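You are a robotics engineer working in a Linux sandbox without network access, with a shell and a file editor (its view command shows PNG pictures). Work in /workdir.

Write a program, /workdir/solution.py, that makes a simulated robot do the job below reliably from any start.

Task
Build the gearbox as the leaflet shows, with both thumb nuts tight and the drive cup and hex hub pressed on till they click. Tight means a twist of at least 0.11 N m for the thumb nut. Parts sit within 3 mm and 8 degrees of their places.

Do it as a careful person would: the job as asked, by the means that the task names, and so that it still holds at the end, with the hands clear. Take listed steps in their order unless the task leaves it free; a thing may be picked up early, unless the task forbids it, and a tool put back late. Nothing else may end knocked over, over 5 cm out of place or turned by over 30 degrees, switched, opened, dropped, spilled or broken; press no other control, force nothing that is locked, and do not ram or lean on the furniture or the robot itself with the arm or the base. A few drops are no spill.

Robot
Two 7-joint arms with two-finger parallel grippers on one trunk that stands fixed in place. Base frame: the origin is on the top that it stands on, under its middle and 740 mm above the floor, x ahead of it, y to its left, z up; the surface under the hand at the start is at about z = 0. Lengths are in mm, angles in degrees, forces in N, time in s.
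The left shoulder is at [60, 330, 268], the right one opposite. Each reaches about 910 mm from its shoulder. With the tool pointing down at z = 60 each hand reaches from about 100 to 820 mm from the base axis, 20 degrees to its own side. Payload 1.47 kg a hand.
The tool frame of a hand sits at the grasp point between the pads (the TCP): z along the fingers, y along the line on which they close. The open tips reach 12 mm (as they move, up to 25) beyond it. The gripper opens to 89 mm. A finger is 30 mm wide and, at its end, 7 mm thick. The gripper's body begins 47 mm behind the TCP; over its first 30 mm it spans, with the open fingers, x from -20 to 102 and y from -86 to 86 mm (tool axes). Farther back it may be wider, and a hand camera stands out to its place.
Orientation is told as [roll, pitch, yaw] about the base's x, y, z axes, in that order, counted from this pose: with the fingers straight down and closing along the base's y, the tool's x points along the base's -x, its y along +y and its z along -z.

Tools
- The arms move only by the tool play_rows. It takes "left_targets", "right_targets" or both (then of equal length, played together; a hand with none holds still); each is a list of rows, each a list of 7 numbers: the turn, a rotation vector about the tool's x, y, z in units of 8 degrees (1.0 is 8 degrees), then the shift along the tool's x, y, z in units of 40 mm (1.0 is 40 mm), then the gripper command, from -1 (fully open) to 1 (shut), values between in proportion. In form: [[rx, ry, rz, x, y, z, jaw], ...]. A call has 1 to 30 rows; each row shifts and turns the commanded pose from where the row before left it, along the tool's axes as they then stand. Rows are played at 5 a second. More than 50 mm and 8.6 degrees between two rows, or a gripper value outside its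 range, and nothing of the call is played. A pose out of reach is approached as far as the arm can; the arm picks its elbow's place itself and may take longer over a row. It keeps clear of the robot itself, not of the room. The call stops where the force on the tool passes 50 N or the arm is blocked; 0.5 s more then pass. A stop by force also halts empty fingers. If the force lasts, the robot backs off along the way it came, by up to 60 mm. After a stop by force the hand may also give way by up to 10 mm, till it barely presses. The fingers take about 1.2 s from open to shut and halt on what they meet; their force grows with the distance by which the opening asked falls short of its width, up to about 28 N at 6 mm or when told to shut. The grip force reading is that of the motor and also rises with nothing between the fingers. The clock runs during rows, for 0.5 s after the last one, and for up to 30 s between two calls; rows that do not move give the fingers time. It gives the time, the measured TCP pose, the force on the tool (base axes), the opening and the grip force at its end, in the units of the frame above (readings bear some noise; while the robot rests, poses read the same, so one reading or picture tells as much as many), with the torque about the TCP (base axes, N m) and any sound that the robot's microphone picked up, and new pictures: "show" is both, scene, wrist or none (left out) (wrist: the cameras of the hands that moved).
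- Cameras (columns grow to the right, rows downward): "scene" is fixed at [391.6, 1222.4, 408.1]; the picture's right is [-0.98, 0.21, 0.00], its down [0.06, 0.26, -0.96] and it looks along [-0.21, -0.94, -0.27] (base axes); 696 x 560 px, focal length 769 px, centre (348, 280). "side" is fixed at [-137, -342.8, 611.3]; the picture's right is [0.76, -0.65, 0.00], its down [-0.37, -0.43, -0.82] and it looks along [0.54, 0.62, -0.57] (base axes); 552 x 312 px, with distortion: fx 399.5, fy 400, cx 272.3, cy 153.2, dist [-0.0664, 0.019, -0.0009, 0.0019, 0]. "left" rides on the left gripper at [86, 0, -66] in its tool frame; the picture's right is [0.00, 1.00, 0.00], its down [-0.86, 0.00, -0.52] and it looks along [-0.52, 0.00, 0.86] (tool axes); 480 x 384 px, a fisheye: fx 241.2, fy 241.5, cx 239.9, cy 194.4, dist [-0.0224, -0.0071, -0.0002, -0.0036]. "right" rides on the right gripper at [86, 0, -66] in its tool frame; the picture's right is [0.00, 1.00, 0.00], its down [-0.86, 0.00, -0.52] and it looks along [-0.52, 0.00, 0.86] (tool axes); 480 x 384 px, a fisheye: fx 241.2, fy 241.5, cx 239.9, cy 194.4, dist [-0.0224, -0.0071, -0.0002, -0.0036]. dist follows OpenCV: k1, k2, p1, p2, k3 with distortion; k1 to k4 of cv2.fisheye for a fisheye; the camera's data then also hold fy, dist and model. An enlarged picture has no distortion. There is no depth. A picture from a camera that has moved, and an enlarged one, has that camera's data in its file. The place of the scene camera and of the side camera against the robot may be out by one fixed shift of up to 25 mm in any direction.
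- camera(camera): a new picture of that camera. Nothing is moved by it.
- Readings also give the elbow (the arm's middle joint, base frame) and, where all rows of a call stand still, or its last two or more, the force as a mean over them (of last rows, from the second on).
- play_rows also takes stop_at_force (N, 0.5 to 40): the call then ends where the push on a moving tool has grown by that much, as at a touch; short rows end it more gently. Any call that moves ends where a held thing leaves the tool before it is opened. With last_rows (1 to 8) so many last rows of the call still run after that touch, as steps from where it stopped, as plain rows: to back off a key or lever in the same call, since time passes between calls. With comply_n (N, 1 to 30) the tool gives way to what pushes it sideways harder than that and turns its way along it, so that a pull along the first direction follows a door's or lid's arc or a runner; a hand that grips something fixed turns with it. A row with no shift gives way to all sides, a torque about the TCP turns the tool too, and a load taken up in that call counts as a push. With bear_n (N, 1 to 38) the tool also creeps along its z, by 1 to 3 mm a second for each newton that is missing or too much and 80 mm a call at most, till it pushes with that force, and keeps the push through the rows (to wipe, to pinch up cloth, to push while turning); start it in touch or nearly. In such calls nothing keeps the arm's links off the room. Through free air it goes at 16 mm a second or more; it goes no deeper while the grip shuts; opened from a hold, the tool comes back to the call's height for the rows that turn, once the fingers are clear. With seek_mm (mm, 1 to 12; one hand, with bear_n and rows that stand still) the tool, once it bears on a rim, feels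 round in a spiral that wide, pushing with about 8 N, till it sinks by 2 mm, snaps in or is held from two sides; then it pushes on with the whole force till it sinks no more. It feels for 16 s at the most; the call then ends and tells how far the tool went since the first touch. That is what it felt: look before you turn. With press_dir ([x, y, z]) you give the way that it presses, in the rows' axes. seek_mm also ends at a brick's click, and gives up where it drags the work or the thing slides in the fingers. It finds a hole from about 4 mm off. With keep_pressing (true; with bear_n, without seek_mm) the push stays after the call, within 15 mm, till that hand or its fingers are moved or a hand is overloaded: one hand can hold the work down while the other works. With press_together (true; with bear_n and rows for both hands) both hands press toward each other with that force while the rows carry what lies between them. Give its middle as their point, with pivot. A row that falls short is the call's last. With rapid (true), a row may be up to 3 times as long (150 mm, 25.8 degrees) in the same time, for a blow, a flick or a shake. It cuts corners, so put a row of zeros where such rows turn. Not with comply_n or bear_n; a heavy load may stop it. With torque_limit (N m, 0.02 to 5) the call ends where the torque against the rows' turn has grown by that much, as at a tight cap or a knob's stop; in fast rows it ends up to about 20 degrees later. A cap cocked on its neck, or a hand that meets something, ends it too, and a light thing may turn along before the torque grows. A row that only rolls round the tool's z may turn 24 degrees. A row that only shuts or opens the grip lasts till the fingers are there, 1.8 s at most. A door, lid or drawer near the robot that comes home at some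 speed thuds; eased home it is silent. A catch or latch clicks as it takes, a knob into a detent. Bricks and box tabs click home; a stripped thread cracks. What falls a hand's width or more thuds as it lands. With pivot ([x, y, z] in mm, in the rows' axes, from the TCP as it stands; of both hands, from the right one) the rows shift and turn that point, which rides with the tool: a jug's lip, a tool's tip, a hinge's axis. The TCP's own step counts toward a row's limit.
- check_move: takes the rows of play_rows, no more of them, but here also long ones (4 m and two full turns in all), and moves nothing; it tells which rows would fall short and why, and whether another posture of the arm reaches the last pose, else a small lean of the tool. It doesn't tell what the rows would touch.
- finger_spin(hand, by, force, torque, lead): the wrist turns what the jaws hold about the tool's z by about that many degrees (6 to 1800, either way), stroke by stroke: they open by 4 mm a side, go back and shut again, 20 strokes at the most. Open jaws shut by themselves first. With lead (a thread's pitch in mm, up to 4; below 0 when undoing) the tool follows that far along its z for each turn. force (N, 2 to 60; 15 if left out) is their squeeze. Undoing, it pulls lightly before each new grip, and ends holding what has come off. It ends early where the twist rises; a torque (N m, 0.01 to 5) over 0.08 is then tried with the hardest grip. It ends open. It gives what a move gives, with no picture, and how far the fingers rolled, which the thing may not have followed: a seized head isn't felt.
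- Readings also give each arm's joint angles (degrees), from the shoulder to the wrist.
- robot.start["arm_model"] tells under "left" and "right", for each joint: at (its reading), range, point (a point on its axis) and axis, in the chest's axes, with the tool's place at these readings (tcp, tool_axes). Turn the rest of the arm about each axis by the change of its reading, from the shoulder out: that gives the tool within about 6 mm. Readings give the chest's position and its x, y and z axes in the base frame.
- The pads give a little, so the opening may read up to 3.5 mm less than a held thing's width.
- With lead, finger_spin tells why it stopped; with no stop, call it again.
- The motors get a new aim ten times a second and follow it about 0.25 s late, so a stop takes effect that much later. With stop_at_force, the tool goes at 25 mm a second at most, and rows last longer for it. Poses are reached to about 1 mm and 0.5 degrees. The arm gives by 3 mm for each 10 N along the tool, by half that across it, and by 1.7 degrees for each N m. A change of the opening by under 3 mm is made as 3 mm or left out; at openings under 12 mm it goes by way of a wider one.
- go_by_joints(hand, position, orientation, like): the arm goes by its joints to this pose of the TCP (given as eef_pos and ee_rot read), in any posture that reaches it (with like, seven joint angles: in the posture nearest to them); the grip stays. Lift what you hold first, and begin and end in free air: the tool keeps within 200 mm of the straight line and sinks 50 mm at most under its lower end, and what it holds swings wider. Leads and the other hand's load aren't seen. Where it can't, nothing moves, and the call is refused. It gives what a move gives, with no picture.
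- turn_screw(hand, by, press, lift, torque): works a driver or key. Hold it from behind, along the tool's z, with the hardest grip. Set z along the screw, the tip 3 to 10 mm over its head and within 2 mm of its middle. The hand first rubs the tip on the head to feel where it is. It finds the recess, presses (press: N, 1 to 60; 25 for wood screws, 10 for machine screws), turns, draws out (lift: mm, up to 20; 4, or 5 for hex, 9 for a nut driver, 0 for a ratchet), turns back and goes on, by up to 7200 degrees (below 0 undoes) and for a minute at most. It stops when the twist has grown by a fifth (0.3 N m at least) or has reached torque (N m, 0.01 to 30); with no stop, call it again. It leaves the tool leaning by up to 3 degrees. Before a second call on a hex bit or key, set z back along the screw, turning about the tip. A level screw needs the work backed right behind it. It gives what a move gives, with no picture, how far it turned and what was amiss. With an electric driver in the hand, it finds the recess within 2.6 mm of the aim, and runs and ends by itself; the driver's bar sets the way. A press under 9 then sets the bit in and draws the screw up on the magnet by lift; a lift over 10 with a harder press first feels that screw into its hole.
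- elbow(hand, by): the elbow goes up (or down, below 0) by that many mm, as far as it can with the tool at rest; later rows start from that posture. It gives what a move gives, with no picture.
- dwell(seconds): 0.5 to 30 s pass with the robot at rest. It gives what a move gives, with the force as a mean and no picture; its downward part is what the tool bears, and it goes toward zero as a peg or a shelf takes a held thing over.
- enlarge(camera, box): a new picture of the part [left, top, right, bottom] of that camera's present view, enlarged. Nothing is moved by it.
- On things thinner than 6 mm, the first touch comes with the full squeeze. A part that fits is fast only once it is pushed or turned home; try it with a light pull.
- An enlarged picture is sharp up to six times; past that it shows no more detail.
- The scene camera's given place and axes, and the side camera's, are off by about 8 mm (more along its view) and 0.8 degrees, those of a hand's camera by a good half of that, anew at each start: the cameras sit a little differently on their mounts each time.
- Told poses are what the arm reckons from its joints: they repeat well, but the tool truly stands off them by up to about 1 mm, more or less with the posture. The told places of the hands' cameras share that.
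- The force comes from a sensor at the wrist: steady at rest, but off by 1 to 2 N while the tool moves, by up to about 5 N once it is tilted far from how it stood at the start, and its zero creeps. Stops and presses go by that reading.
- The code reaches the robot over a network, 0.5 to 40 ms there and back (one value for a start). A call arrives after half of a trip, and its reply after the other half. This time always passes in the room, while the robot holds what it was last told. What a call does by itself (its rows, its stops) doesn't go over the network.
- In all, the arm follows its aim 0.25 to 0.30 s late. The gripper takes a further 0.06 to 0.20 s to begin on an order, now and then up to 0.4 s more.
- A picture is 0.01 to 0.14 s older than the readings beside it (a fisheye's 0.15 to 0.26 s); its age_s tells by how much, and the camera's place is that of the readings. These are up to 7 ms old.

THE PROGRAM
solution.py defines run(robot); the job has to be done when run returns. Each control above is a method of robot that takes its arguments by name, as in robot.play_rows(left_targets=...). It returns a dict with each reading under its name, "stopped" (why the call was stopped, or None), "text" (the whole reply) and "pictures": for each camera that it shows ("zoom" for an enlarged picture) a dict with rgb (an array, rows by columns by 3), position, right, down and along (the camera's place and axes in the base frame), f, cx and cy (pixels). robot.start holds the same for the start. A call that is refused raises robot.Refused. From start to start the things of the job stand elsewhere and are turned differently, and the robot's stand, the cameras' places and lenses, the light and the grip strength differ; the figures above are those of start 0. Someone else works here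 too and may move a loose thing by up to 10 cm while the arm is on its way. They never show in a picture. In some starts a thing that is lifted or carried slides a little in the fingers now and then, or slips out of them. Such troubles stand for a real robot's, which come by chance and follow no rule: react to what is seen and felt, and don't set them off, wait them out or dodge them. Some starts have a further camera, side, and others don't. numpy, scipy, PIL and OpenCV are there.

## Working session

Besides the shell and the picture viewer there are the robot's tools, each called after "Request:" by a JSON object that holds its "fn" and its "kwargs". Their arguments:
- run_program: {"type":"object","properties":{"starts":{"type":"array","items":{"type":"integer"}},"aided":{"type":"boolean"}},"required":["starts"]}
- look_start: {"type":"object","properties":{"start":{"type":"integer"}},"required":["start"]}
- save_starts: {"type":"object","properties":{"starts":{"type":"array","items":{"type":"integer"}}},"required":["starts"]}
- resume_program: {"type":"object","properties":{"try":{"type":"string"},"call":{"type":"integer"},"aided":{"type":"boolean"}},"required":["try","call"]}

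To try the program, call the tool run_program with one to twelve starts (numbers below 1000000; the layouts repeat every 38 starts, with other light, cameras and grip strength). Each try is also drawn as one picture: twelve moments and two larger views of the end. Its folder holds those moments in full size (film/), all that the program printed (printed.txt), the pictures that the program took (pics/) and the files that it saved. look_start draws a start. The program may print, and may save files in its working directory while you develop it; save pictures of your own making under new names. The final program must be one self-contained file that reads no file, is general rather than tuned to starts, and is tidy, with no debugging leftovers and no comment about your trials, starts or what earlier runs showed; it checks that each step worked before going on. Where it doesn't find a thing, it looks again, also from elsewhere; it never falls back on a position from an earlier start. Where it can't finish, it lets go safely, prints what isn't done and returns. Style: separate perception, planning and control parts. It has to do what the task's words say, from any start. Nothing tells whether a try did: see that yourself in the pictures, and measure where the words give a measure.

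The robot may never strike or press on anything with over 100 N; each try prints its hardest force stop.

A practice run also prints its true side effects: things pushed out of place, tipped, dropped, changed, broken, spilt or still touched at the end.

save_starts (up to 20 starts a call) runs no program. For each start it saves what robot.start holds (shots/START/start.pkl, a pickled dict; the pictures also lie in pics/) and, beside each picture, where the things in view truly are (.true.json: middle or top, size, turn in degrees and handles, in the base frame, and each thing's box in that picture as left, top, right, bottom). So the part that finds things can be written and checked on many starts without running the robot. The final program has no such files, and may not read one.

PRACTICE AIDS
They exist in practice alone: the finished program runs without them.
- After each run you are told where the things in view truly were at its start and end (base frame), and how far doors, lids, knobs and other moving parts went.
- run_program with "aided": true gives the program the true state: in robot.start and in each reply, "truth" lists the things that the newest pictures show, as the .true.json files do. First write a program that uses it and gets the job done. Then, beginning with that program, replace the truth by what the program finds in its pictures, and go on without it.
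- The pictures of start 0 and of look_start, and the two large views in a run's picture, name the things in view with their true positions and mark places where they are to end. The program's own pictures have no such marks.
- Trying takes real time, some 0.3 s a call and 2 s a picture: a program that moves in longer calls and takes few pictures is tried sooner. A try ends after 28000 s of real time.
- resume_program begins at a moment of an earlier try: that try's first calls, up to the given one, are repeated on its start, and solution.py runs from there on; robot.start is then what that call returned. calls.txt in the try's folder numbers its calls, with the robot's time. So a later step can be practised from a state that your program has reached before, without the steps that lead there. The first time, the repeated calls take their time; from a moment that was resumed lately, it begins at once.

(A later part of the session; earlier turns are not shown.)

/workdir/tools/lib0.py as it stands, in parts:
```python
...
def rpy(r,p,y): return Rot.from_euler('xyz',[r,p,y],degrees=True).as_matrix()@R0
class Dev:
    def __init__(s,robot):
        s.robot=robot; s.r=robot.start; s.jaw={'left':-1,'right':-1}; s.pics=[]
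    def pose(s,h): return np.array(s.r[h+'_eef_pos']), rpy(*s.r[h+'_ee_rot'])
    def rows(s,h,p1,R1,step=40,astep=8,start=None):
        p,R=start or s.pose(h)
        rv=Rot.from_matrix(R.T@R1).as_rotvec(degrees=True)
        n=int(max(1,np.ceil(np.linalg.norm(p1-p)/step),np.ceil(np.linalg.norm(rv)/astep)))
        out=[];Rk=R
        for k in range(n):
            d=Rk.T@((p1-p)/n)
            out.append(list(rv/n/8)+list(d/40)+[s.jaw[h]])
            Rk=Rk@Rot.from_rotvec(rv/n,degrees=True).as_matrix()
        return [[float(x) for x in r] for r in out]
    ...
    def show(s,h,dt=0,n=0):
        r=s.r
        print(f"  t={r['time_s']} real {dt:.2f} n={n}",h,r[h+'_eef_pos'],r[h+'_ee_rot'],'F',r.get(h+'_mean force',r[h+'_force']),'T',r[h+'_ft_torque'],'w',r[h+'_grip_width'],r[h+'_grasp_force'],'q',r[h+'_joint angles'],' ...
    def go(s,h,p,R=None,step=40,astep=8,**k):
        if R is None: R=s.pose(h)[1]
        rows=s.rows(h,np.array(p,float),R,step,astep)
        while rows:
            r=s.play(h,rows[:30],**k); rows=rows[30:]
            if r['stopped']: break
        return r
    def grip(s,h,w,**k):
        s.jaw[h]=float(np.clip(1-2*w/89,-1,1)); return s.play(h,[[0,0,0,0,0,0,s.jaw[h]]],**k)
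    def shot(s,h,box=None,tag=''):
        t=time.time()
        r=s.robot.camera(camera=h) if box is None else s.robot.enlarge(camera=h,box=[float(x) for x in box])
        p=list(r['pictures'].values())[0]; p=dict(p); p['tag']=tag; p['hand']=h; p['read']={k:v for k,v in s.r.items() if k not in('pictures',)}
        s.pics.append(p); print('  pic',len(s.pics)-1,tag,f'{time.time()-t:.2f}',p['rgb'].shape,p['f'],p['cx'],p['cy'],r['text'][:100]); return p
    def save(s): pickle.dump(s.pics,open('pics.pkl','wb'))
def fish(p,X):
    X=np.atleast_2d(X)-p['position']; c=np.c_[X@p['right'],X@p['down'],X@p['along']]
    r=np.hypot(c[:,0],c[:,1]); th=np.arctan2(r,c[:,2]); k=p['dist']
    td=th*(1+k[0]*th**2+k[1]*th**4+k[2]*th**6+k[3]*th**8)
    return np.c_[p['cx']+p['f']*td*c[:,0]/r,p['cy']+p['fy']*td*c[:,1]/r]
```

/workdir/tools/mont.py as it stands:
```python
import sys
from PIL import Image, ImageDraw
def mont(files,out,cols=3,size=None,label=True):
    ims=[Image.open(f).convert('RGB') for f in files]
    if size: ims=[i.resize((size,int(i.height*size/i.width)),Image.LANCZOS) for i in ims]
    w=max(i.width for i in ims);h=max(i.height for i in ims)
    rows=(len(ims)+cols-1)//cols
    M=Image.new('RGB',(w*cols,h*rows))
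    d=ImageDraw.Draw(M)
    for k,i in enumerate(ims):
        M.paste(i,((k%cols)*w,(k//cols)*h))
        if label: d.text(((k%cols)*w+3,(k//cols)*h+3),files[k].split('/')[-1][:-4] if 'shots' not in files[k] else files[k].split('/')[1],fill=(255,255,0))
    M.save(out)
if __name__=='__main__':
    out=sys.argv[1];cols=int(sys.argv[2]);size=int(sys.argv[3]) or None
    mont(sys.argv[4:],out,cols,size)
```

```bash
cd /workdir; ls runs/005_start9 runs/005_start9/pics; cat runs/005_start9/printed.txt
```

```text
runs/005_start9:
calls.txt
film
film.png
pics
pics.pkl
printed.txt
solution.py

runs/005_start9/pics:
000_left.json
000_left.png
000_right.json
000_right.png
000_scene.json
000_scene.png
000_side.json
000_side.png
004_left.json
004_left.png
007_left.json
007_left.png
008_zoom.json
008_zoom.png
009_zoom.json
009_zoom.png
010_zoom.json
010_zoom.png
012_left.json
012_left.png
014_left.json
014_left.png
017_left.json
017_left.png
019_left.json
019_left.png
021_left.json
021_left.png
023_left.json
023_left.png
025_left.json
025_left.png
026_left.json
026_left.png
/workdir/runs/005_start9 ['.link', 'solution.py', 'printed.txt', 'pics'] 2
  t=1.4 real 1.14 n=4 right [349.2, -500.1, 299.8] [0.0, -0.2, 0.0] F [-0.3, 0.1, 0.2] T [-0.02, -0.03, 0.0] w 88.8 0.0 q [-69.6, -33.7, 30.2, 131.0, 16.6, 79.3, 133.1]  ["right joints allow a turn about the tool's z of: [100.0, -360.0]"]
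  t=3.3 real 1.77 n=6 left [299.2, 100.6, 249.3] [0.0, -0.1, 0.0] F [-0.2, -0.2, 0.0] T [0.03, -0.02, 0.0] w 88.8 0.0 q [28.8, -28.9, 12.9, 139.8, 6.6, 68.5, -142.4]  ["left joints allow a turn about the tool's z of: [40.0, -360.0]"]
  t=4.1 real 0.64 n=1 left [300.5, 99.6, 250.8] [0.0, -0.1, 0.0] F [-0.1, -0.1, -0.1] T [0.01, 0.0, -0.01] w 88.8 0.0 q [28.7, -28.5, 12.9, 139.3, 6.5, 68.7, -142.3]  ["left joints allow a turn about the tool's z of: [40.0, -360.0]"]
  pic 0  1.13 (384, 480, 3) 241.2 239.9 194.4 taken
  t=6.0 real 1.56 n=6 left [221.3, -90.9, 129.4] [0.1, 0.0, -0.1] F [-0.2, 0.0, -0.3] T [0.0, -0.01, 0.0] w 88.8 0.0 q [36.7, 5.0, 32.7, 129.4, -3.8, 46.6, -108.2]  ["left joints allow a turn about the tool's z of: [100.0, -280.0]"]
  pic 1  1.30 (384, 480, 3) 241.2 239.9 194.4 taken
  pic 2  0.66 (480, 480, 3) 1416.0 239.4 266.7 5.87 times; it has an f, cx and cy of its own
  pic 3  0.67 (480, 480, 3) 500.9 239.6 224.6 2.08 times; it has an f, cx and cy of its own
  pic 4  0.54 (480, 480, 3) 1282.8 585.8 20.9 5.32 times; it has an f, cx and cy of its own
  t=8.8 real 2.03 n=10 left [223.4, -91.8, 131.3] [0.2, -0.2, -79.9] F [-0.2, 0.0, 0.0] T [-0.01, -0.04, 0.0] w 88.8 0.1 q [-5.3, 16.6, 76.4, 128.5, -21.6, 49.3, -175.0]  ["left joints allow a turn about the tool's z of: [20.0, -360.0]"]
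  pic 5  1.04 (384, 480, 3) 241.2 239.9 194.4 taken
  t=9.8 real 0.82 n=2 left [221.2, -90.8, 79.3] [0.0, 0.0, -79.8] F [0.0, -0.2, -0.1] T [0.02, 0.0, 0.0] w 88.8 0.2 q [1.6, 27.1, 68.8, 129.9, -36.3, 45.8, -164.5]  ["left joints allow a turn about the tool's z of: [20.0, -360.0]"]
  pic 6  0.80 (384, 480, 3) 241.2 239.9 194.4 taken
  t=11.1 real 1.34 n=1 left [221.3, -90.8, 79.4] [0.0, 0.0, -79.8] F [-0.03, -0.08, -0.2] T [0.02, -0.01, 0.0] w 60.0 0.0 q [1.6, 27.1, 68.8, 129.9, -36.3, 45.8, -164.5]  ["left joints allow a turn about the tool's z of: [20.0, -360.0]"]
  pic 7  1.11 (384, 480, 3) 241.2 239.9 194.4 taken
  t=12.3 real 0.78 n=1 left [221.3, -90.8, 79.4] [0.0, 0.0, -79.8] F [-0.03, -0.09, -0.17] T [0.01, -0.01, 0.0] w 40.0 0.0 q [1.6, 27.1, 68.8, 129.9, -36.3, 45.8, -164.5]  ["left joints allow a turn about the tool's z of: [20.0, -360.0]"]
  pic 8  0.77 (384, 480, 3) 241.2 239.9 194.4 taken
  t=13.5 real 0.75 n=1 left [221.3, -90.8, 79.3] [0.0, 0.0, -79.8] F [-0.05, -0.08, -0.18] T [0.01, -0.02, 0.0] w 22.0 0.0 q [1.6, 27.1, 68.8, 129.9, -36.3, 45.8, -164.5]  ["left joints allow a turn about the tool's z of: [20.0, -360.0]"]
  pic 9  0.76 (384, 480, 3) 241.2 239.9 194.4 taken
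  t=14.5 real 0.87 n=1 left [221.3, -90.8, 79.3] [0.0, 0.0, -79.8] F [-0.06, -0.08, -0.14] T [0.01, -0.01, 0.0] w 10.0 0.1 q [1.7, 27.1, 68.8, 129.9, -36.3, 45.8, -164.5]  ["left joints allow a turn about the tool's z of: [20.0, -360.0]"]
  pic 10  0.84 (384, 480, 3) 241.2 239.9 194.4 taken
  t=15.7 real 0.98 n=1 left [221.3, -90.8, 79.2] [0.0, 0.0, -79.8] F [-0.06, -0.08, -0.15] T [0.0, -0.02, 0.0] w 0.0 22.5 q [1.7, 27.1, 68.8, 129.9, -36.3, 45.8, -164.5]  ["left joints allow a turn about the tool's z of: [20.0, -360.0]"]
  pic 11  0.88 (384, 480, 3) 241.2 239.9 194.4 taken
  t=17.3 real 1.88 n=5 left [221.3, -90.8, 79.2] [0.0, 0.0, -79.8] F [-0.06, -0.08, -0.17] T [0.0, 0.02, 0.0] w 0.0 22.2 q [1.7, 27.1, 68.8, 129.9, -36.3, 45.8, -164.5]  ["left joints allow a turn about the tool's z of: [20.0, -360.0]"]
```

```bash
cd /workdir; python3 tools/mont.py v/a.png 4 0 runs/005_start9/pics/0{04,07,08,09,10,12,14,17,19,21,23,25}_*.png
```

```text
(no output)
```

View /workdir/v/a.png

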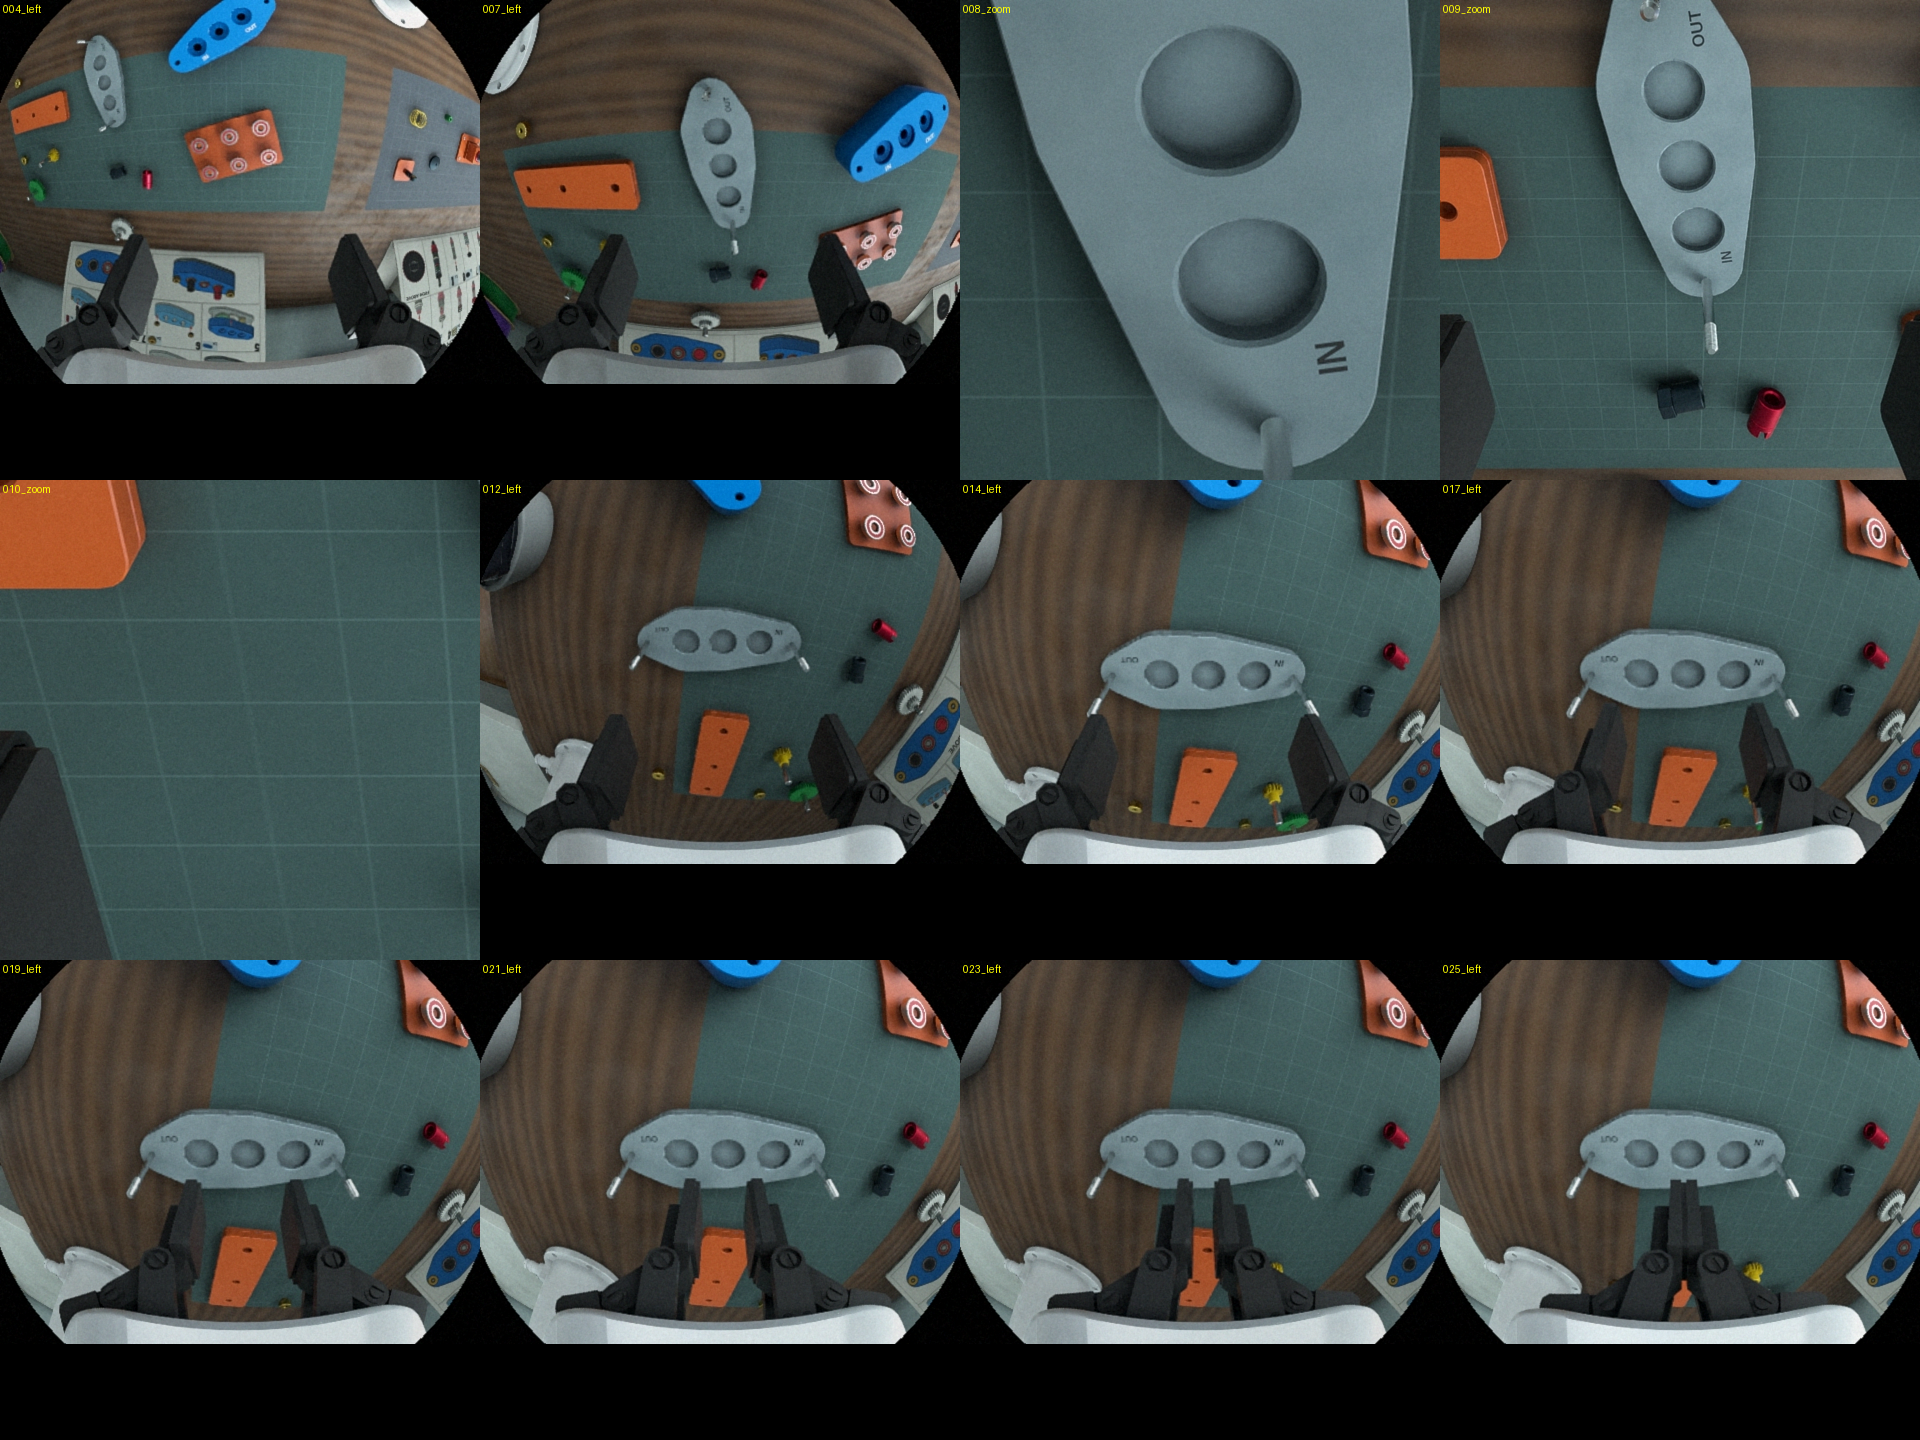

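```bash
cd /workdir; python3 - <<'E'
import pickle,numpy as np
P=[];A=[]
for s in range(38):
    st=pickle.load(open(f'shots/{s}/start.pkl','rb'))
    for h in('left','right'):
        m=st['arm_model'][h]; R=np.array(m['tool_axes']).T; p=st['pictures'][h]
        P.append(R.T@(p['position']-np.array(st[h+'_eef_pos']))); A.append(R.T@np.c_[p['right'],p['down'],p['along']])
    if s<12: print(s,p['f'],p['fy'],p['cx'],p['cy'],p['dist'],p['rgb'].shape, st['pictures']['scene']['f'],st['pictures']['scene'].get('model'),st['pictures']['scene']['rgb'].shape)
print(np.mean(P,0),np.std(P,0)); print(np.mean(A,0),np.std(A,0))
print(set((pickle.load(open(f'shots/{s}/start.pkl','rb'))['pictures']['left']['f']) for s in range(38)))
E
python3 - <<'E'
s=open('/workdir/tools/lib0.py').read()
s=s.replace("s.pics=[]\n","s.pics=[]; s.cmd={h:s.pose(h) for h in s.jaw}\n")
s=s.replace("p,R=start or s.pose(h)","p,R=s.cmd[h]")
s=s.replace("if R is None: R=s.pose(h)[1]","if R is None: R=s.cmd[h][1]")
s=s.replace("""            if r['stopped']: break
        return r""","""            if r['stopped']: break
        s.cmd[h]=(np.array(p,float),R) if not r['stopped'] else s.pose(h)
        return r
    def sync(s,h):
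        s.r=s.robot.dwell(seconds=0.5); s.cmd[h]=s.pose(h); s.show(h)
    def joints(s,h,p,r,like=None):
        k={} if like is None else {'like':like}
        t=time.time(); s.r=s.robot.go_by_joints(hand=h,position=[float(x) for x in p],orientation=[float(x) for x in r],**k); s.show(h,time.time()-t); s.sync(h)
    def zoom(s,h,X,rad,tag=''):
        p,R=s.pose(h); c=dict(s.robot.start['pictures'][h] if not hasattr(s,'cam') else s.cam[h])
        c['position']=p+R@[86.2,0,-65.7]; c['right']=R@[0,1,0]; c['down']=R@[-.856,0,-.517]; c['along']=R@[-.517,0,.856]
        u=fish(c,X)[0]; w=c['f']*rad/np.linalg.norm(np.array(X)-c['position'])
        return s.shot(h,[max(0,u[0]-w),max(0,u[1]-w),min(480,u[0]+w),min(384,u[1]+w)],tag)
    def look(s,h,X,dist,yaw,tilt=0,off=8):
        R=Rot.from_euler('z',yaw,degrees=True).as_matrix()@rpy(0,-tilt,0)
        a=np.radians(31.1-off); ray=R@[-np.sin(a),0,np.cos(a)]
        p=np.array(X)-ray*dist-R@[86.2,0,-65.7]
        s.go(h,p,R); s.r=s.robot.dwell(seconds=0.5)""")
open('/workdir/tools/lib0.py','w').write(s)
E
cat > /tmp/main.py <<'E'
def run(robot):
    d=Dev(robot); h='right'
    T={t['name']:np.array(t['centre']) for t in robot.start['truth']}
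    d.go('left',[350,330,300])
    d.go(h,[330,-200,250])
    B=np.array([222,-91,9.])
    for yaw,dist,tilt in ((0,230,0),(60,230,0),(120,230,0),(180,230,0),(120,300,0),(60,200,-20),(0,230,25),(0,300,0)):
        d.look(h,B,dist,yaw,tilt); d.zoom(h,B+[0,0,10],85,'base')
        if yaw in (0,120) and dist==230 and tilt==0:
            for k in (-48,0,48): d.zoom(h,B+k*np.array([np.cos(np.radians(-171)),np.sin(np.radians(-171)),0]),36,'base')
    for name,rad,dist in (('input gear',30,200),('output gear',34,200),('thumb nut',20,170),('hex hub',22,170),('drive cup',22,170),('cluster gear',30,200)):
        for yaw in (-50,10,70):
            if name=='cluster gear' and yaw==70: yaw=50
            d.look(h,T[name],dist,yaw); d.zoom(h,T[name],rad,name)
    d.go(h,[330,-100,200])
    X=np.array([325,44,17.])
    for yaw in (70,20,-30):
        d.look(h,X,170,yaw); d.zoom(h,X,22,'bearing'); d.zoom(h,[333,90,12],85,'rack')
    X=np.array([176,76,33.])
    for yaw in (30,90,140):
        d.look(h,X,220,yaw); d.zoom(h,X-[0,0,8],85,'cover')
        if yaw==90:
            for k in (-48,0,48): d.zoom(h,X+k*np.array([np.cos(np.radians(126)),np.sin(np.radians(126)),0]),36,'cover')
    d.save()
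E
cat tools/lib0.py /tmp/main.py > solution.py
```

```text
0 241.2 241.5 239.9 194.4 [-0.0224 -0.0071 -0.0002 -0.0036] (384, 480, 3) 769.3 None (560, 696, 3)
1 241.2 241.5 239.9 194.4 [-0.0224 -0.0071 -0.0002 -0.0036] (384, 480, 3) 704.5 None (560, 696, 3)
2 241.2 241.5 239.9 194.4 [-0.0224 -0.0071 -0.0002 -0.0036] (384, 480, 3) 769.3 None (560, 696, 3)
3 241.2 241.5 239.9 194.4 [-0.0224 -0.0071 -0.0002 -0.0036] (384, 480, 3) 279.0 None (560, 696, 3)
4 241.2 241.5 239.9 194.4 [-0.0224 -0.0071 -0.0002 -0.0036] (384, 480, 3) 769.3 None (560, 696, 3)
5 241.2 241.5 239.9 194.4 [-0.0224 -0.0071 -0.0002 -0.0036] (384, 480, 3) 769.3 None (560, 696, 3)
6 241.2 241.5 239.9 194.4 [-0.0224 -0.0071 -0.0002 -0.0036] (384, 480, 3) 769.3 None (560, 696, 3)
7 241.2 241.5 239.9 194.4 [-0.0224 -0.0071 -0.0002 -0.0036] (384, 480, 3) 703.0 None (560, 696, 3)
8 241.2 241.5 239.9 194.4 [-0.0224 -0.0071 -0.0002 -0.0036] (384, 480, 3) 734.6 None (560, 696, 3)
9 241.2 241.5 239.9 194.4 [-0.0224 -0.0071 -0.0002 -0.0036] (384, 480, 3) 718.4 None (560, 696, 3)
10 241.2 241.5 239.9 194.4 [-0.0224 -0.0071 -0.0002 -0.0036] (384, 480, 3) 764.2 None (560, 696, 3)
11 241.2 241.5 239.9 194.4 [-0.0224 -0.0071 -0.0002 -0.0036] (384, 480, 3) 769.3 None (560, 696, 3)
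[ 8.64098545e+01  5.11590789e-02 -6.56756801e+01] [0.67639331 0.34575137 1.03388506]
[[ 2.91768421e-05 -8.55833664e-01 -5.17252161e-01]
 [ 1.00000186e+00  5.39253947e-05 -2.31878947e-05]
 [ 4.33011842e-05 -5.17253409e-01  8.55837066e-01]] [[9.22589566e-04 4.38152029e-04 7.23379602e-04]
 [4.11749296e-06 8.86403566e-04 9.52388033e-04]
 [9.13507878e-04 7.26859200e-04 4.37538644e-04]]
{241.2}
```

Request:
{"fn": "run_program", "kwargs": {"starts": [9], "aided": true}}

```text
start 9: the program crashed; ended at 48 s after 50 calls; force stops 0; side effects: none; picture: runs/006_start9/film.png
truly, at the start (base frame, mm): gearbox base middle [222.0, -91.0, 27.0], turned -171.0 degrees; skate bearing middle [301.0, 124.0, 17.0], turned -73.0 degrees; skate bearing middle [313.0, 84.0, 17.0], turned -73.0 degrees; skate bearing middle [325.0, 44.0, 17.0], turned -73.0 degrees; skate bearing middle [341.0, 136.0, 17.0], turned -73.0 degrees; skate bearing middle [353.0, 96.0, 17.0], turned -73.0 degrees; skate bearing middle [365.0, 56.0, 17.0], turned -73.0 degrees; input gear middle [325.0, -223.0, 28.0], turned -73.0 degrees; cluster gear middle [478.0, -115.0, 21.0], turned -44.0 degrees; output gear middle [389.0, -299.0, 28.0], turned 9.0 degrees; gearbox cover middle [176.0, 76.0, 16.0], turned 126.0 degrees; thumb nut middle [328.0, -327.0, 7.0], turned 175.0 degrees; thumb nut middle [174.0, -298.0, 7.0], turned 23.0 degrees; drive cup middle [380.0, -44.0, 8.0], turned -11.0 degrees; hex hub middle [367.0, -92.0, 8.0], turned 14.0 degrees; leaflet middle [630.0, -69.0, 133.0], turned -90.0 degrees
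truly, at the end (base frame, mm): gearbox base middle [222.0, -91.0, 27.0], turned -171.0 degrees; skate bearing middle [301.0, 124.0, 17.0], turned -73.0 degrees; skate bearing middle [313.0, 84.0, 17.0], turned -73.0 degrees; skate bearing middle [325.0, 44.0, 17.0], turned -73.0 degrees; skate bearing middle [341.0, 136.0, 17.0], turned -73.0 degrees; skate bearing middle [353.0, 96.0, 17.0], turned -73.0 degrees; skate bearing middle [365.0, 56.0, 17.0], turned -73.0 degrees; input gear middle [325.0, -223.0, 28.0], turned -73.0 degrees; cluster gear middle [478.0, -115.0, 21.0], turned -44.0 degrees; output gear middle [389.0, -299.0, 28.0], turned 9.0 degrees; gearbox cover middle [176.0, 76.0, 16.0], turned 126.0 degrees; thumb nut middle [328.0, -327.0, 7.0], turned 175.0 degrees; thumb nut middle [174.0, -298.0, 7.0], turned 23.0 degrees; drive cup middle [380.0, -44.0, 8.0], turned -11.0 degrees; hex hub middle [367.0, -92.0, 8.0], turned 14.0 degrees; bearing rack middle [333.0, 90.0, 9.0], turned -73.0 degrees
 pic 15 input gear 0.88 (480, 480, 3) 872.6 950.6 829.7 3.62 times; it has an f, cx and cy of its own
  t=36.2 real 1.42 n=8 right [221.9, -80.2, 159.1] [1.9, 4.7, 128.6] F [-0.4, 0.0, -0.1] T [-0.01, -0.06, 0.0] w 88.8 0.0 q [-16.1, -69.2, 64.0, 148.6, 52.4, 84.5, 63.9]  ["right joints allow a turn about the tool's z of: [120.0, -340.0]"]
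  pic 16 input gear 0.67 (480, 480, 3) 1336.7 208.8 1596.6 5.54 times; it has an f, cx and cy of its own
  t=40.8 real 3.39 n=15 right [332.2, -69.5, 160.2] [-5.1, -0.4, 8.7] F [0.2, -0.4, 0.4] T [0.06, 0.03, -0.01] w 88.8 0.1 q [-45.2, -69.9, 72.7, 134.2, 58.8, 86.4, 169.6]  ["right joints allow a turn about the tool's z of: [0.0, -360.0]"]
  pic 17 output gear 1.18 (480, 480, 3) 1117.7 1303.1 352.8 4.63 times; it has an f, cx and cy of its own
  t=44.0 real 1.35 n=8 right [327.7, -64.3, 159.9] [-2.9, 4.1, 68.6] F [-0.3, -0.4, -0.1] T [0.04, -0.07, 0.0] w 88.8 0.1 q [-39.9, -57.9, 73.9, 135.4, 51.4, 76.8, 116.2]  ["right joints allow a turn about the tool's z of: [60.0, -330.0]"]
  pic 18 output gear 0.78 (480, 480, 3) 659.1 892.1 1080.4 2.73 times; it has an f, cx and cy of its own
  t=47.2 real 1.42 n=8 right [319.8, -65.4, 159.6] [2.2, 4.6, 128.7] F [-0.2, -0.2, 0.6] T [0.03, -0.02, -0.01] w 88.8 0.2 q [-32.8, -45.7, 72.4, 137.8, 41.8, 68.1, 64.4]  ["right joints allow a turn about the tool's z of: [100.0, -270.0]"]
Traceback (most recent call last):
  File "solution.py", line 75, in run
    d.look(h,T[name],dist,yaw); d.zoom(h,T[name],rad,name)
                                ~~~~~~^^^^^^^^^^^^^^^^^^^^
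  File "solution.py", line 43, in zoom
    return s.shot(h,[max(0,u[0]-w),max(0,u[1]-w),min(480,u[0]+w),min(384,u[1]+w)],tag)
           ~~~~~~^^^^^^^^^^^^^^^^^^^^^^^^^^^^^^^^^^^^^^^^^^^^^^^^^^^^^^^^^^^^^^^^^^^^^
  File "solution.py", line 53, in shot
    r=s.robot.camera(camera=h) if box is None else s.robot.enlarge(camera=h,box=[float(x) for x in box])
                                                   ~~~~~~~~~~~~~~~^^^^^^^^^^^^^^^^^^^^^^^^^^^^^^^^^^^^^^
Refused: -12.241091647747066 is not a number from 0 to 384
```

```bash
cd /workdir; grep -v pic runs/006_start9/printed.txt | cut -c1-330 | head -16
```

```text
  t=2.5 real 2.63 n=9 left [349.2, 329.5, 300.3] [-0.1, -0.1, 0.0] F [0.0, 0.0, -0.1] T [0.0, 0.01, 0.0] w 88.8 0.1 q [18.5, -39.1, -13.5, 137.9, -8.5, 80.4, -170.7]  ["left joints allow a turn about the tool's z of: [80.0, -360.0]"]
  t=4.3 real 1.79 n=6 right [329.8, -199.9, 249.7] [-0.2, -0.2, -0.1] F [0.1, -0.3, -0.3] T [0.05, 0.02, -0.01] w 88.8 0.1 q [-40.7, -59.0, 47.2, 141.4, 38.9, 87.5, 166.7]  ["right joints allow a turn about the tool's z of: [10.0, -360.0]"]
  t=5.9 real 1.62 n=5 right [218.2, -91.6, 154.2] [-0.2, -0.4, -0.1] F [0.1, -0.1, -0.2] T [0.01, 0.0, 0.0] w 88.8 0.1 q [-32.7, -103.1, 60.1, 150.5, 69.6, 115.5, 175.6]  ["right joints allow a turn about the tool's z of: [0.0, -360.0]"]
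  t=9.1 real 2.40 n=8 right [219.8, -94.7, 154.5] [0.1, 0.0, 60.3] F [-0.2, 0.2, 0.2] T [-0.03, -0.03, 0.0] w 88.8 0.1 q [-28.3, -94.0, 61.5, 151.5, 66.3, 106.9, 117.5]  ["right joints allow a turn about the tool's z of: [50.0, -360.0]"]
  t=12.3 real 2.18 n=8 right [223.8, -94.9, 154.5] [0.0, 0.0, 120.2] F [-0.4, -0.2, -0.4] T [0.02, -0.05, 0.0] w 88.8 0.1 q [-24.0, -84.6, 62.2, 152.0, 62.8, 97.8, 60.6]  ["right joints allow a turn about the tool's z of: [90.0, -340.0]"]
  t=15.5 real 1.72 n=8 right [226.2, -90.7, 154.4] [0.0, 0.0, 179.7] F [0.3, 0.0, 0.1] T [0.01, 0.05, 0.01] w 88.8 0.0 q [-18.9, -74.0, 62.2, 152.1, 58.3, 88.1, 5.9]  ["right joints allow a turn about the tool's z of: [140.0, -280.0]"]
  t=18.7 real 1.99 n=8 right [237.7, -118.2, 218.6] [-0.2, 0.2, 120.1] F [-0.3, 0.2, -0.3] T [-0.04, -0.05, -0.01] w 88.8 0.1 q [-30.4, -82.0, 51.2, 146.5, 52.3, 102.8, 55.7]  ["right joints allow a turn about the tool's z of: [10.0, -360.0]"]
  t=22.4 real 2.85 n=8 right [246.6, -49.9, 116.9] [0.0, 20.1, 59.9] F [-0.3, -0.1, -0.2] T [0.0, -0.04, 0.02] w 88.8 0.1 q [-38.8, -57.4, 84.2, 130.9, 46.6, 87.3, 135.5]  ["right joints allow a turn about the tool's z of: [0.0, -360.0]"]
  t=25.7 real 1.59 n=10 right [182.8, -79.4, 133.0] [-4.9, -12.9, 17.6] F [-0.3, -0.5, -0.2] T [0.08, -0.04, 0.01] w 88.8 0.2 q [-9.6, -115.9, 66.9, 157.9, 74.4, 109.2, 175.6]  ['right hand out of reach, approached as far as the arm can: row 8 (row 8: joint 2, 7 at its end (1 is at the shoulder); short by 8.0 mm and 6.0 degrees)
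  t=27.9 real 0.91 n=4 right [206.7, -69.1, 169.7] [-5.1, 0.2, 16.6] F [-0.1, -0.1, -0.1] T [0.01, -0.03, 0.0] w 88.8 0.0 q [-27.2, -93.7, 61.4, 144.6, 62.9, 108.4, 167.1]  ["right hand out of reach, approached as far as the arm can: row 3 (row 3: the arm would meet the robot's body; short by 20.0 mm and 6.0 degrees)", "right jo
  t=29.8 real 0.96 n=7 right [234.5, -85.3, 159.5] [-4.8, -0.7, 8.6] F [0.1, 0.1, -0.1] T [-0.02, 0.01, -0.01] w 88.8 0.0 q [-30.0, -90.2, 63.7, 146.2, 63.0, 103.1, 171.3]  ["right hand out of reach, approached as far as the arm can: row 2 (row 2: the arm would meet the robot's body; short by 26.0 mm and 6.0 degrees)", "right jo
  t=33.0 real 1.50 n=8 right [229.3, -79.4, 159.2] [-2.7, 3.9, 68.7] F [-0.2, 0.2, -0.4] T [-0.03, -0.03, -0.01] w 88.8 0.0 q [-24.0, -79.7, 64.9, 146.7, 58.6, 94.0, 116.8]  ["right joints allow a turn about the tool's z of: [60.0, -340.0]"]
  t=36.2 real 1.42 n=8 right [221.9, -80.2, 159.1] [1.9, 4.7, 128.6] F [-0.4, 0.0, -0.1] T [-0.01, -0.06, 0.0] w 88.8 0.0 q [-16.1, -69.2, 64.0, 148.6, 52.4, 84.5, 63.9]  ["right joints allow a turn about the tool's z of: [120.0, -340.0]"]
  t=40.8 real 3.39 n=15 right [332.2, -69.5, 160.2] [-5.1, -0.4, 8.7] F [0.2, -0.4, 0.4] T [0.06, 0.03, -0.01] w 88.8 0.1 q [-45.2, -69.9, 72.7, 134.2, 58.8, 86.4, 169.6]  ["right joints allow a turn about the tool's z of: [0.0, -360.0]"]
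  t=44.0 real 1.35 n=8 right [327.7, -64.3, 159.9] [-2.9, 4.1, 68.6] F [-0.3, -0.4, -0.1] T [0.04, -0.07, 0.0] w 88.8 0.1 q [-39.9, -57.9, 73.9, 135.4, 51.4, 76.8, 116.2]  ["right joints allow a turn about the tool's z of: [60.0, -330.0]"]
  t=47.2 real 1.42 n=8 right [319.8, -65.4, 159.6] [2.2, 4.6, 128.7] F [-0.2, -0.2, 0.6] T [0.03, -0.02, -0.01] w 88.8 0.2 q [-32.8, -45.7, 72.4, 137.8, 41.8, 68.1, 64.4]  ["right joints allow a turn about the tool's z of: [100.0, -270.0]"]
```

```bash
cd /workdir; mkdir -p src; cat > src/00_head.py <<'E'
"""Assembles the gearbox of the leaflet with a two-armed robot.

The file has five parts: geometry, the kit's shapes, perception, planning and control, and
ends with the job itself. Lengths are in mm, angles in degrees, forces in N.
"""
import itertools
import re
from dataclasses import dataclass, field, replace

import cv2
import numpy as np
from scipy import ndimage
from scipy.optimize import least_squares
from scipy.spatial.transform import Rotation

HANDS = ("left", "right")
UP = np.array([0.0, 0.0, 1.0])


class Failed(Exception):
    """A step did not work; the message tells what was seen or felt."""


# ======================================================================================
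# Geometry: poses are 4 x 4 matrices
# ======================================================================================

def pose(position=(0, 0, 0), rotation=None):
    matrix = np.eye(4)
    matrix[:3, 3] = position
    if rotation is not None:
        matrix[:3, :3] = rotation
    return matrix


def shift(x=0.0, y=0.0, z=0.0):
    return pose((x, y, z))


def turn(axes, angles):
    return pose(rotation=Rotation.from_euler(axes, angles, degrees=True).as_matrix())


def nudge(six):
    """The pose given by a shift and a rotation vector."""
    return pose(six[:3], Rotation.from_rotvec(six[3:], degrees=True).as_matrix())


def six_of(matrix):
    return np.r_[matrix[:3, 3], Rotation.from_matrix(matrix[:3, :3]).as_rotvec(degrees=True)]


def inverse(matrix):
    rotation = matrix[:3, :3].T
    return pose(-rotation @ matrix[:3, 3], rotation)


def apply(matrix, points):
    return np.asarray(points, float) @ matrix[:3, :3].T + matrix[:3, 3]


def unit(vectors):
    vectors = np.asarray(vectors, float)
    return vectors / np.maximum(np.linalg.norm(vectors, axis=-1, keepdims=True), 1e-12)


def distance(a, b):
    return float(np.linalg.norm(np.subtract(a, b)))


def wrap(angle, period=360.0):
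    return (angle + period / 2) % period - period / 2


def heading(vector):
    return float(np.degrees(np.arctan2(vector[1], vector[0])))


def angle_between(a, b):
    return float(np.degrees(np.arccos(np.clip(unit(a) @ unit(b), -1, 1))))


def turn_onto(a, b):
    """The smallest rotation matrix that takes direction a to direction b."""
    axis = np.cross(a, b)
    if np.linalg.norm(axis) < 1e-9:
        axis = np.cross(a, (0.6, 0.8, 0.0))
    return Rotation.from_rotvec(unit(axis) * angle_between(a, b), degrees=True).as_matrix()


TOOL_DOWN = pose(rotation=np.diag([-1.0, 1.0, -1.0]))


def tool_pose(position, orientation):
    """The tool's pose from a position and the roll, pitch and yaw that the robot tells."""
    return pose(position) @ turn("xyz", orientation) @ TOOL_DOWN


def orientation_of(tool):
    return Rotation.from_matrix((tool @ TOOL_DOWN)[:3, :3]).as_euler("xyz", degrees=True)


E
cat > src/40_kin.py <<'E'
class Kinematics:
    """Forward and inverse kinematics of one arm, for many postures at once."""

    def __init__(self, model, chest):
        self.zero = np.array(model["at"], float)
        self.low, self.high = np.array(model["range"], float).T
        self.points = np.array(model["point"], float) + chest
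        self.axes = unit(model["axis"])
        tool_axes = Rotation.from_matrix(np.array(model["tool_axes"]).T).as_matrix()
        self.tool = pose(np.array(model["tcp"]) + chest, tool_axes)
        self.shoulder = self.points[0]
        self.sense = np.sign(self.axes[0, 2])
        self.skew = np.array([np.cross(np.eye(3), axis) for axis in self.axes])

    def forward(self, joints):
        """Gives the tool's poses, and each joint's point and axis."""
        change = np.radians(np.atleast_2d(joints) - self.zero)
        count = len(change)
        rotation, offset = np.tile(np.eye(3), (count, 1, 1)), np.zeros((count, 3))
        points, axes = np.empty((count, 7, 3)), np.empty((count, 7, 3))
        for i, skew in enumerate(self.skew):
            points[:, i] = rotation @ self.points[i] + offset
            axes[:, i] = rotation @ self.axes[i]
            angle = change[:, i, None, None]
            rotation = rotation @ (np.eye(3) + np.sin(angle) * skew
                                   + (1 - np.cos(angle)) * (skew @ skew))
            offset = points[:, i] - rotation @ self.points[i]
        motion = np.tile(np.eye(4), (count, 1, 1))
        motion[:, :3, :3], motion[:, :3, 3] = rotation, offset
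        return motion @ self.tool, points, axes

    def solve(self, tools, seeds, rounds=25):
        """Joint angles near the seeds for these tool poses; the third joint stays as seeded."""
        joints = np.array(seeds, float)
        free = [0, 1, 3, 4, 5, 6]
        lever = 200.0
        miss = np.full(len(joints), np.inf)
        busy = np.arange(len(joints))
        for _ in range(rounds):
            now, points, axes = self.forward(joints[busy])
            twist = Rotation.from_matrix(
                tools[busy, :3, :3] @ now[:, :3, :3].transpose(0, 2, 1)).as_rotvec()
            error = np.c_[tools[busy, :3, 3] - now[:, :3, 3], lever * twist]
            miss[busy] = np.linalg.norm(error, axis=1)
            jacobian = np.concatenate(
                [np.cross(axes, now[:, None, :3, 3] - points), lever * axes], axis=2)[:, free]
            normal = jacobian @ jacobian.transpose(0, 2, 1) + 25.0 * np.eye(6)
            step = np.degrees(np.linalg.solve(normal, jacobian @ error[..., None])[..., 0])
            step /= np.maximum(1, np.abs(step).max(axis=1, keepdims=True) / 35)
            joints[busy[:, None], free] += step
            busy = busy[miss[busy] > 0.2]
            if not len(busy):
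                break
        joints[:, [0, 4, 6]] = wrap(joints[:, [0, 4, 6]])
        return joints, miss < 1.0

    def seeds(self, tools, swivel=0.0):
        """Elbow-up postures from which to solve for these tool poses."""
        wrist = tools[:, :3, 3] - 247 * tools[:, :3, 2] - self.shoulder
        bearing = np.degrees(np.arctan2(wrist[:, 1], wrist[:, 0]))
        yaw = np.degrees(np.arctan2(-tools[:, 0, 1], tools[:, 1, 1]))
        joints = np.tile([0.0, 10.0, swivel, 115.0, 0.0, 55.0, 0.0], (len(tools), 1))
        joints[:, 0] = self.sense * bearing - swivel
        joints[:, 6] = wrap(self.sense * (bearing - yaw) - 180)
        return joints

    def slack(self, joints):
        """How far the joint that is nearest to its end stands from it."""
        return np.minimum(joints - self.low, self.high - joints).min(axis=-1)


E
cat src/00_head.py src/40_kin.py > /tmp/k.py; cat > /tmp/t.py <<'E'
import sys; sys.path.insert(0,'/tmp')
from k import *
import pickle,time
st=pickle.load(open('/workdir/shots/9/start.pkl','rb'))
K={h:Kinematics(st['arm_model'][h],np.array([0,0,268.])) for h in HANDS}
for h,q in (('right',[-32.7, -103.1, 60.1, 150.5, 69.6, 115.5, 175.6]),('right',[-38.8, -57.4, 84.2, 130.9, 46.6, 87.3, 135.5]),('left',[1.7, 27.1, 68.8, 129.9, -36.3, 45.8, -164.5])):
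    T,_,_=K[h].forward(q); print(T[0,:3,3],orientation_of(T[0]))
for h in HANDS:
  for r in (80,100,120,150,200,300,500,600,650,700,750):
    for tilt in (0,20,40):
        T=np.array([pose(K[h].shoulder*[1,1,0]+[r,0,30])@turn('y',tilt)@turn('z',180)@TOOL_DOWN])
        t=time.time(); q,ok=K[h].solve(T,K[h].seeds(T))
        if h=='right': print(h,r,tilt,q.round(),ok,round(time.time()-t,3))
rng=np.random.default_rng(0)
T=np.array([pose([rng.uniform(100,500),rng.uniform(-500,100),50])@turn('zy',[rng.uniform(0,360),rng.uniform(0,50)])@turn('z',rng.uniform(0,360))@TOOL_DOWN for _ in range(1000)])
t=time.time(); q,ok=K['right'].solve(T,K['right'].seeds(T)); print(ok.mean(),(K['right'].slack(q)[ok]>5).mean(),time.time()-t)
E
python3 /tmp/t.py
```

```text
[217.97397833 -91.15994889 154.36322057] [-0.18232712 -0.36213377 -0.06424572]
[246.76475566 -49.96213086 116.97681464] [3.01117293e-02 2.00062435e+01 5.99298626e+01]
[220.62654029 -91.05035222  79.29470853] [-2.52878827e-02  2.90921067e-02 -7.97954601e+01]
right 80 0 [[ -0. -71.   0. 198.  -0.  57.  -0.]] [False] 0.004
right 80 20 [[ -0. -49.   0. 189.  -0.  60.  -0.]] [ True] 0.001
right 80 40 [[ -0. -11.   0. 172.  -0.  59.  -0.]] [ True] 0.001
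right 100 0 [[ -0. -77.   0. 198.  -0.  62.  -0.]] [False] 0.004
right 100 20 [[ -0. -39.   0. 185.  -0.  54.  -0.]] [ True] 0.001
right 100 40 [[ -0.  -8.   0. 168.  -0.  59.  -0.]] [ True] 0.001
right 120 0 [[  -0. -100.    0.  201.   -0.   79.   -0.]] [False] 0.004
right 120 20 [[ -0. -31.   0. 181.  -0.  50.  -0.]] [ True] 0.001
right 120 40 [[ -0.  -4.   0. 164.  -0.  60.  -0.]] [ True] 0.001
right 150 0 [[ -0. -58.   0. 194.  -0.  44.  -0.]] [ True] 0.001
right 150 20 [[ -0. -22.   0. 175.  -0.  47.  -0.]] [ True] 0.001
right 150 40 [[ -0.   1.   0. 158.  -0.  61.  -0.]] [ True] 0.001
right 200 0 [[ -0. -29.   0. 183.  -0.  26.  -0.]] [ True] 0.001
right 200 20 [[ -0. -11.   0. 166.  -0.  45.  -0.]] [ True] 0.001
right 200 40 [[ -0.   8.   0. 148.  -0.  64.  -0.]] [ True] 0.001
right 300 0 [[ -0.  -6.   0. 164.  -0.  22.  -0.]] [ True] 0.001
right 300 20 [[ -0.   6.   0. 146.  -0.  48.  -0.]] [ True] 0.001
right 300 40 [[ -0.  22.   0. 127.  -0.  71.  -0.]] [ True] 0.001
right 500 0 [[ -0.  24.   0. 122.  -0.  35.  -0.]] [ True] 0.001
right 500 20 [[-0. 36.  0. 99. -0. 65. -0.]] [ True] 0.001
right 500 40 [[-0. 56.  0. 68. -0. 97. -0.]] [ True] 0.001
right 600 0 [[-0. 39.  0. 95. -0. 45. -0.]] [ True] 0.001
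right 600 20 [[-0. 57.  0. 61. -0. 82. -0.]] [ True] 0.001
right 600 40 [[ -0.  87.   0.  10.  -0. 123.  -0.]] [False] 0.004
right 650 0 [[-0. 49.  0. 79. -0. 53. -0.]] [ True] 0.001
right 650 20 [[-0. 75.  0. 28. -0. 96. -0.]] [False] 0.004
right 650 40 [[ -0.  87.   0.  10.  -0. 123.  -0.]] [False] 0.004
right 700 0 [[-0. 62.  0. 55. -0. 63.  0.]] [ True] 0.001
right 700 20 [[ -0.  85.   0.  11.  -0. 104.   0.]] [False] 0.004
right 700 40 [[ -0.  87.   0.  10.  -0. 122.   0.]] [False] 0.004
right 750 0 [[-0. 80.  0. 22. -0. 78.  0.]] [False] 0.004
right 750 20 [[ -0.  85.   0.  10.  -0. 104.   0.]] [False] 0.004
right 750 40 [[ -0.  87.   0.  10.  -0. 122.   0.]] [False] 0.004
0.988 0.8663967611336032 0.018155813217163086
```

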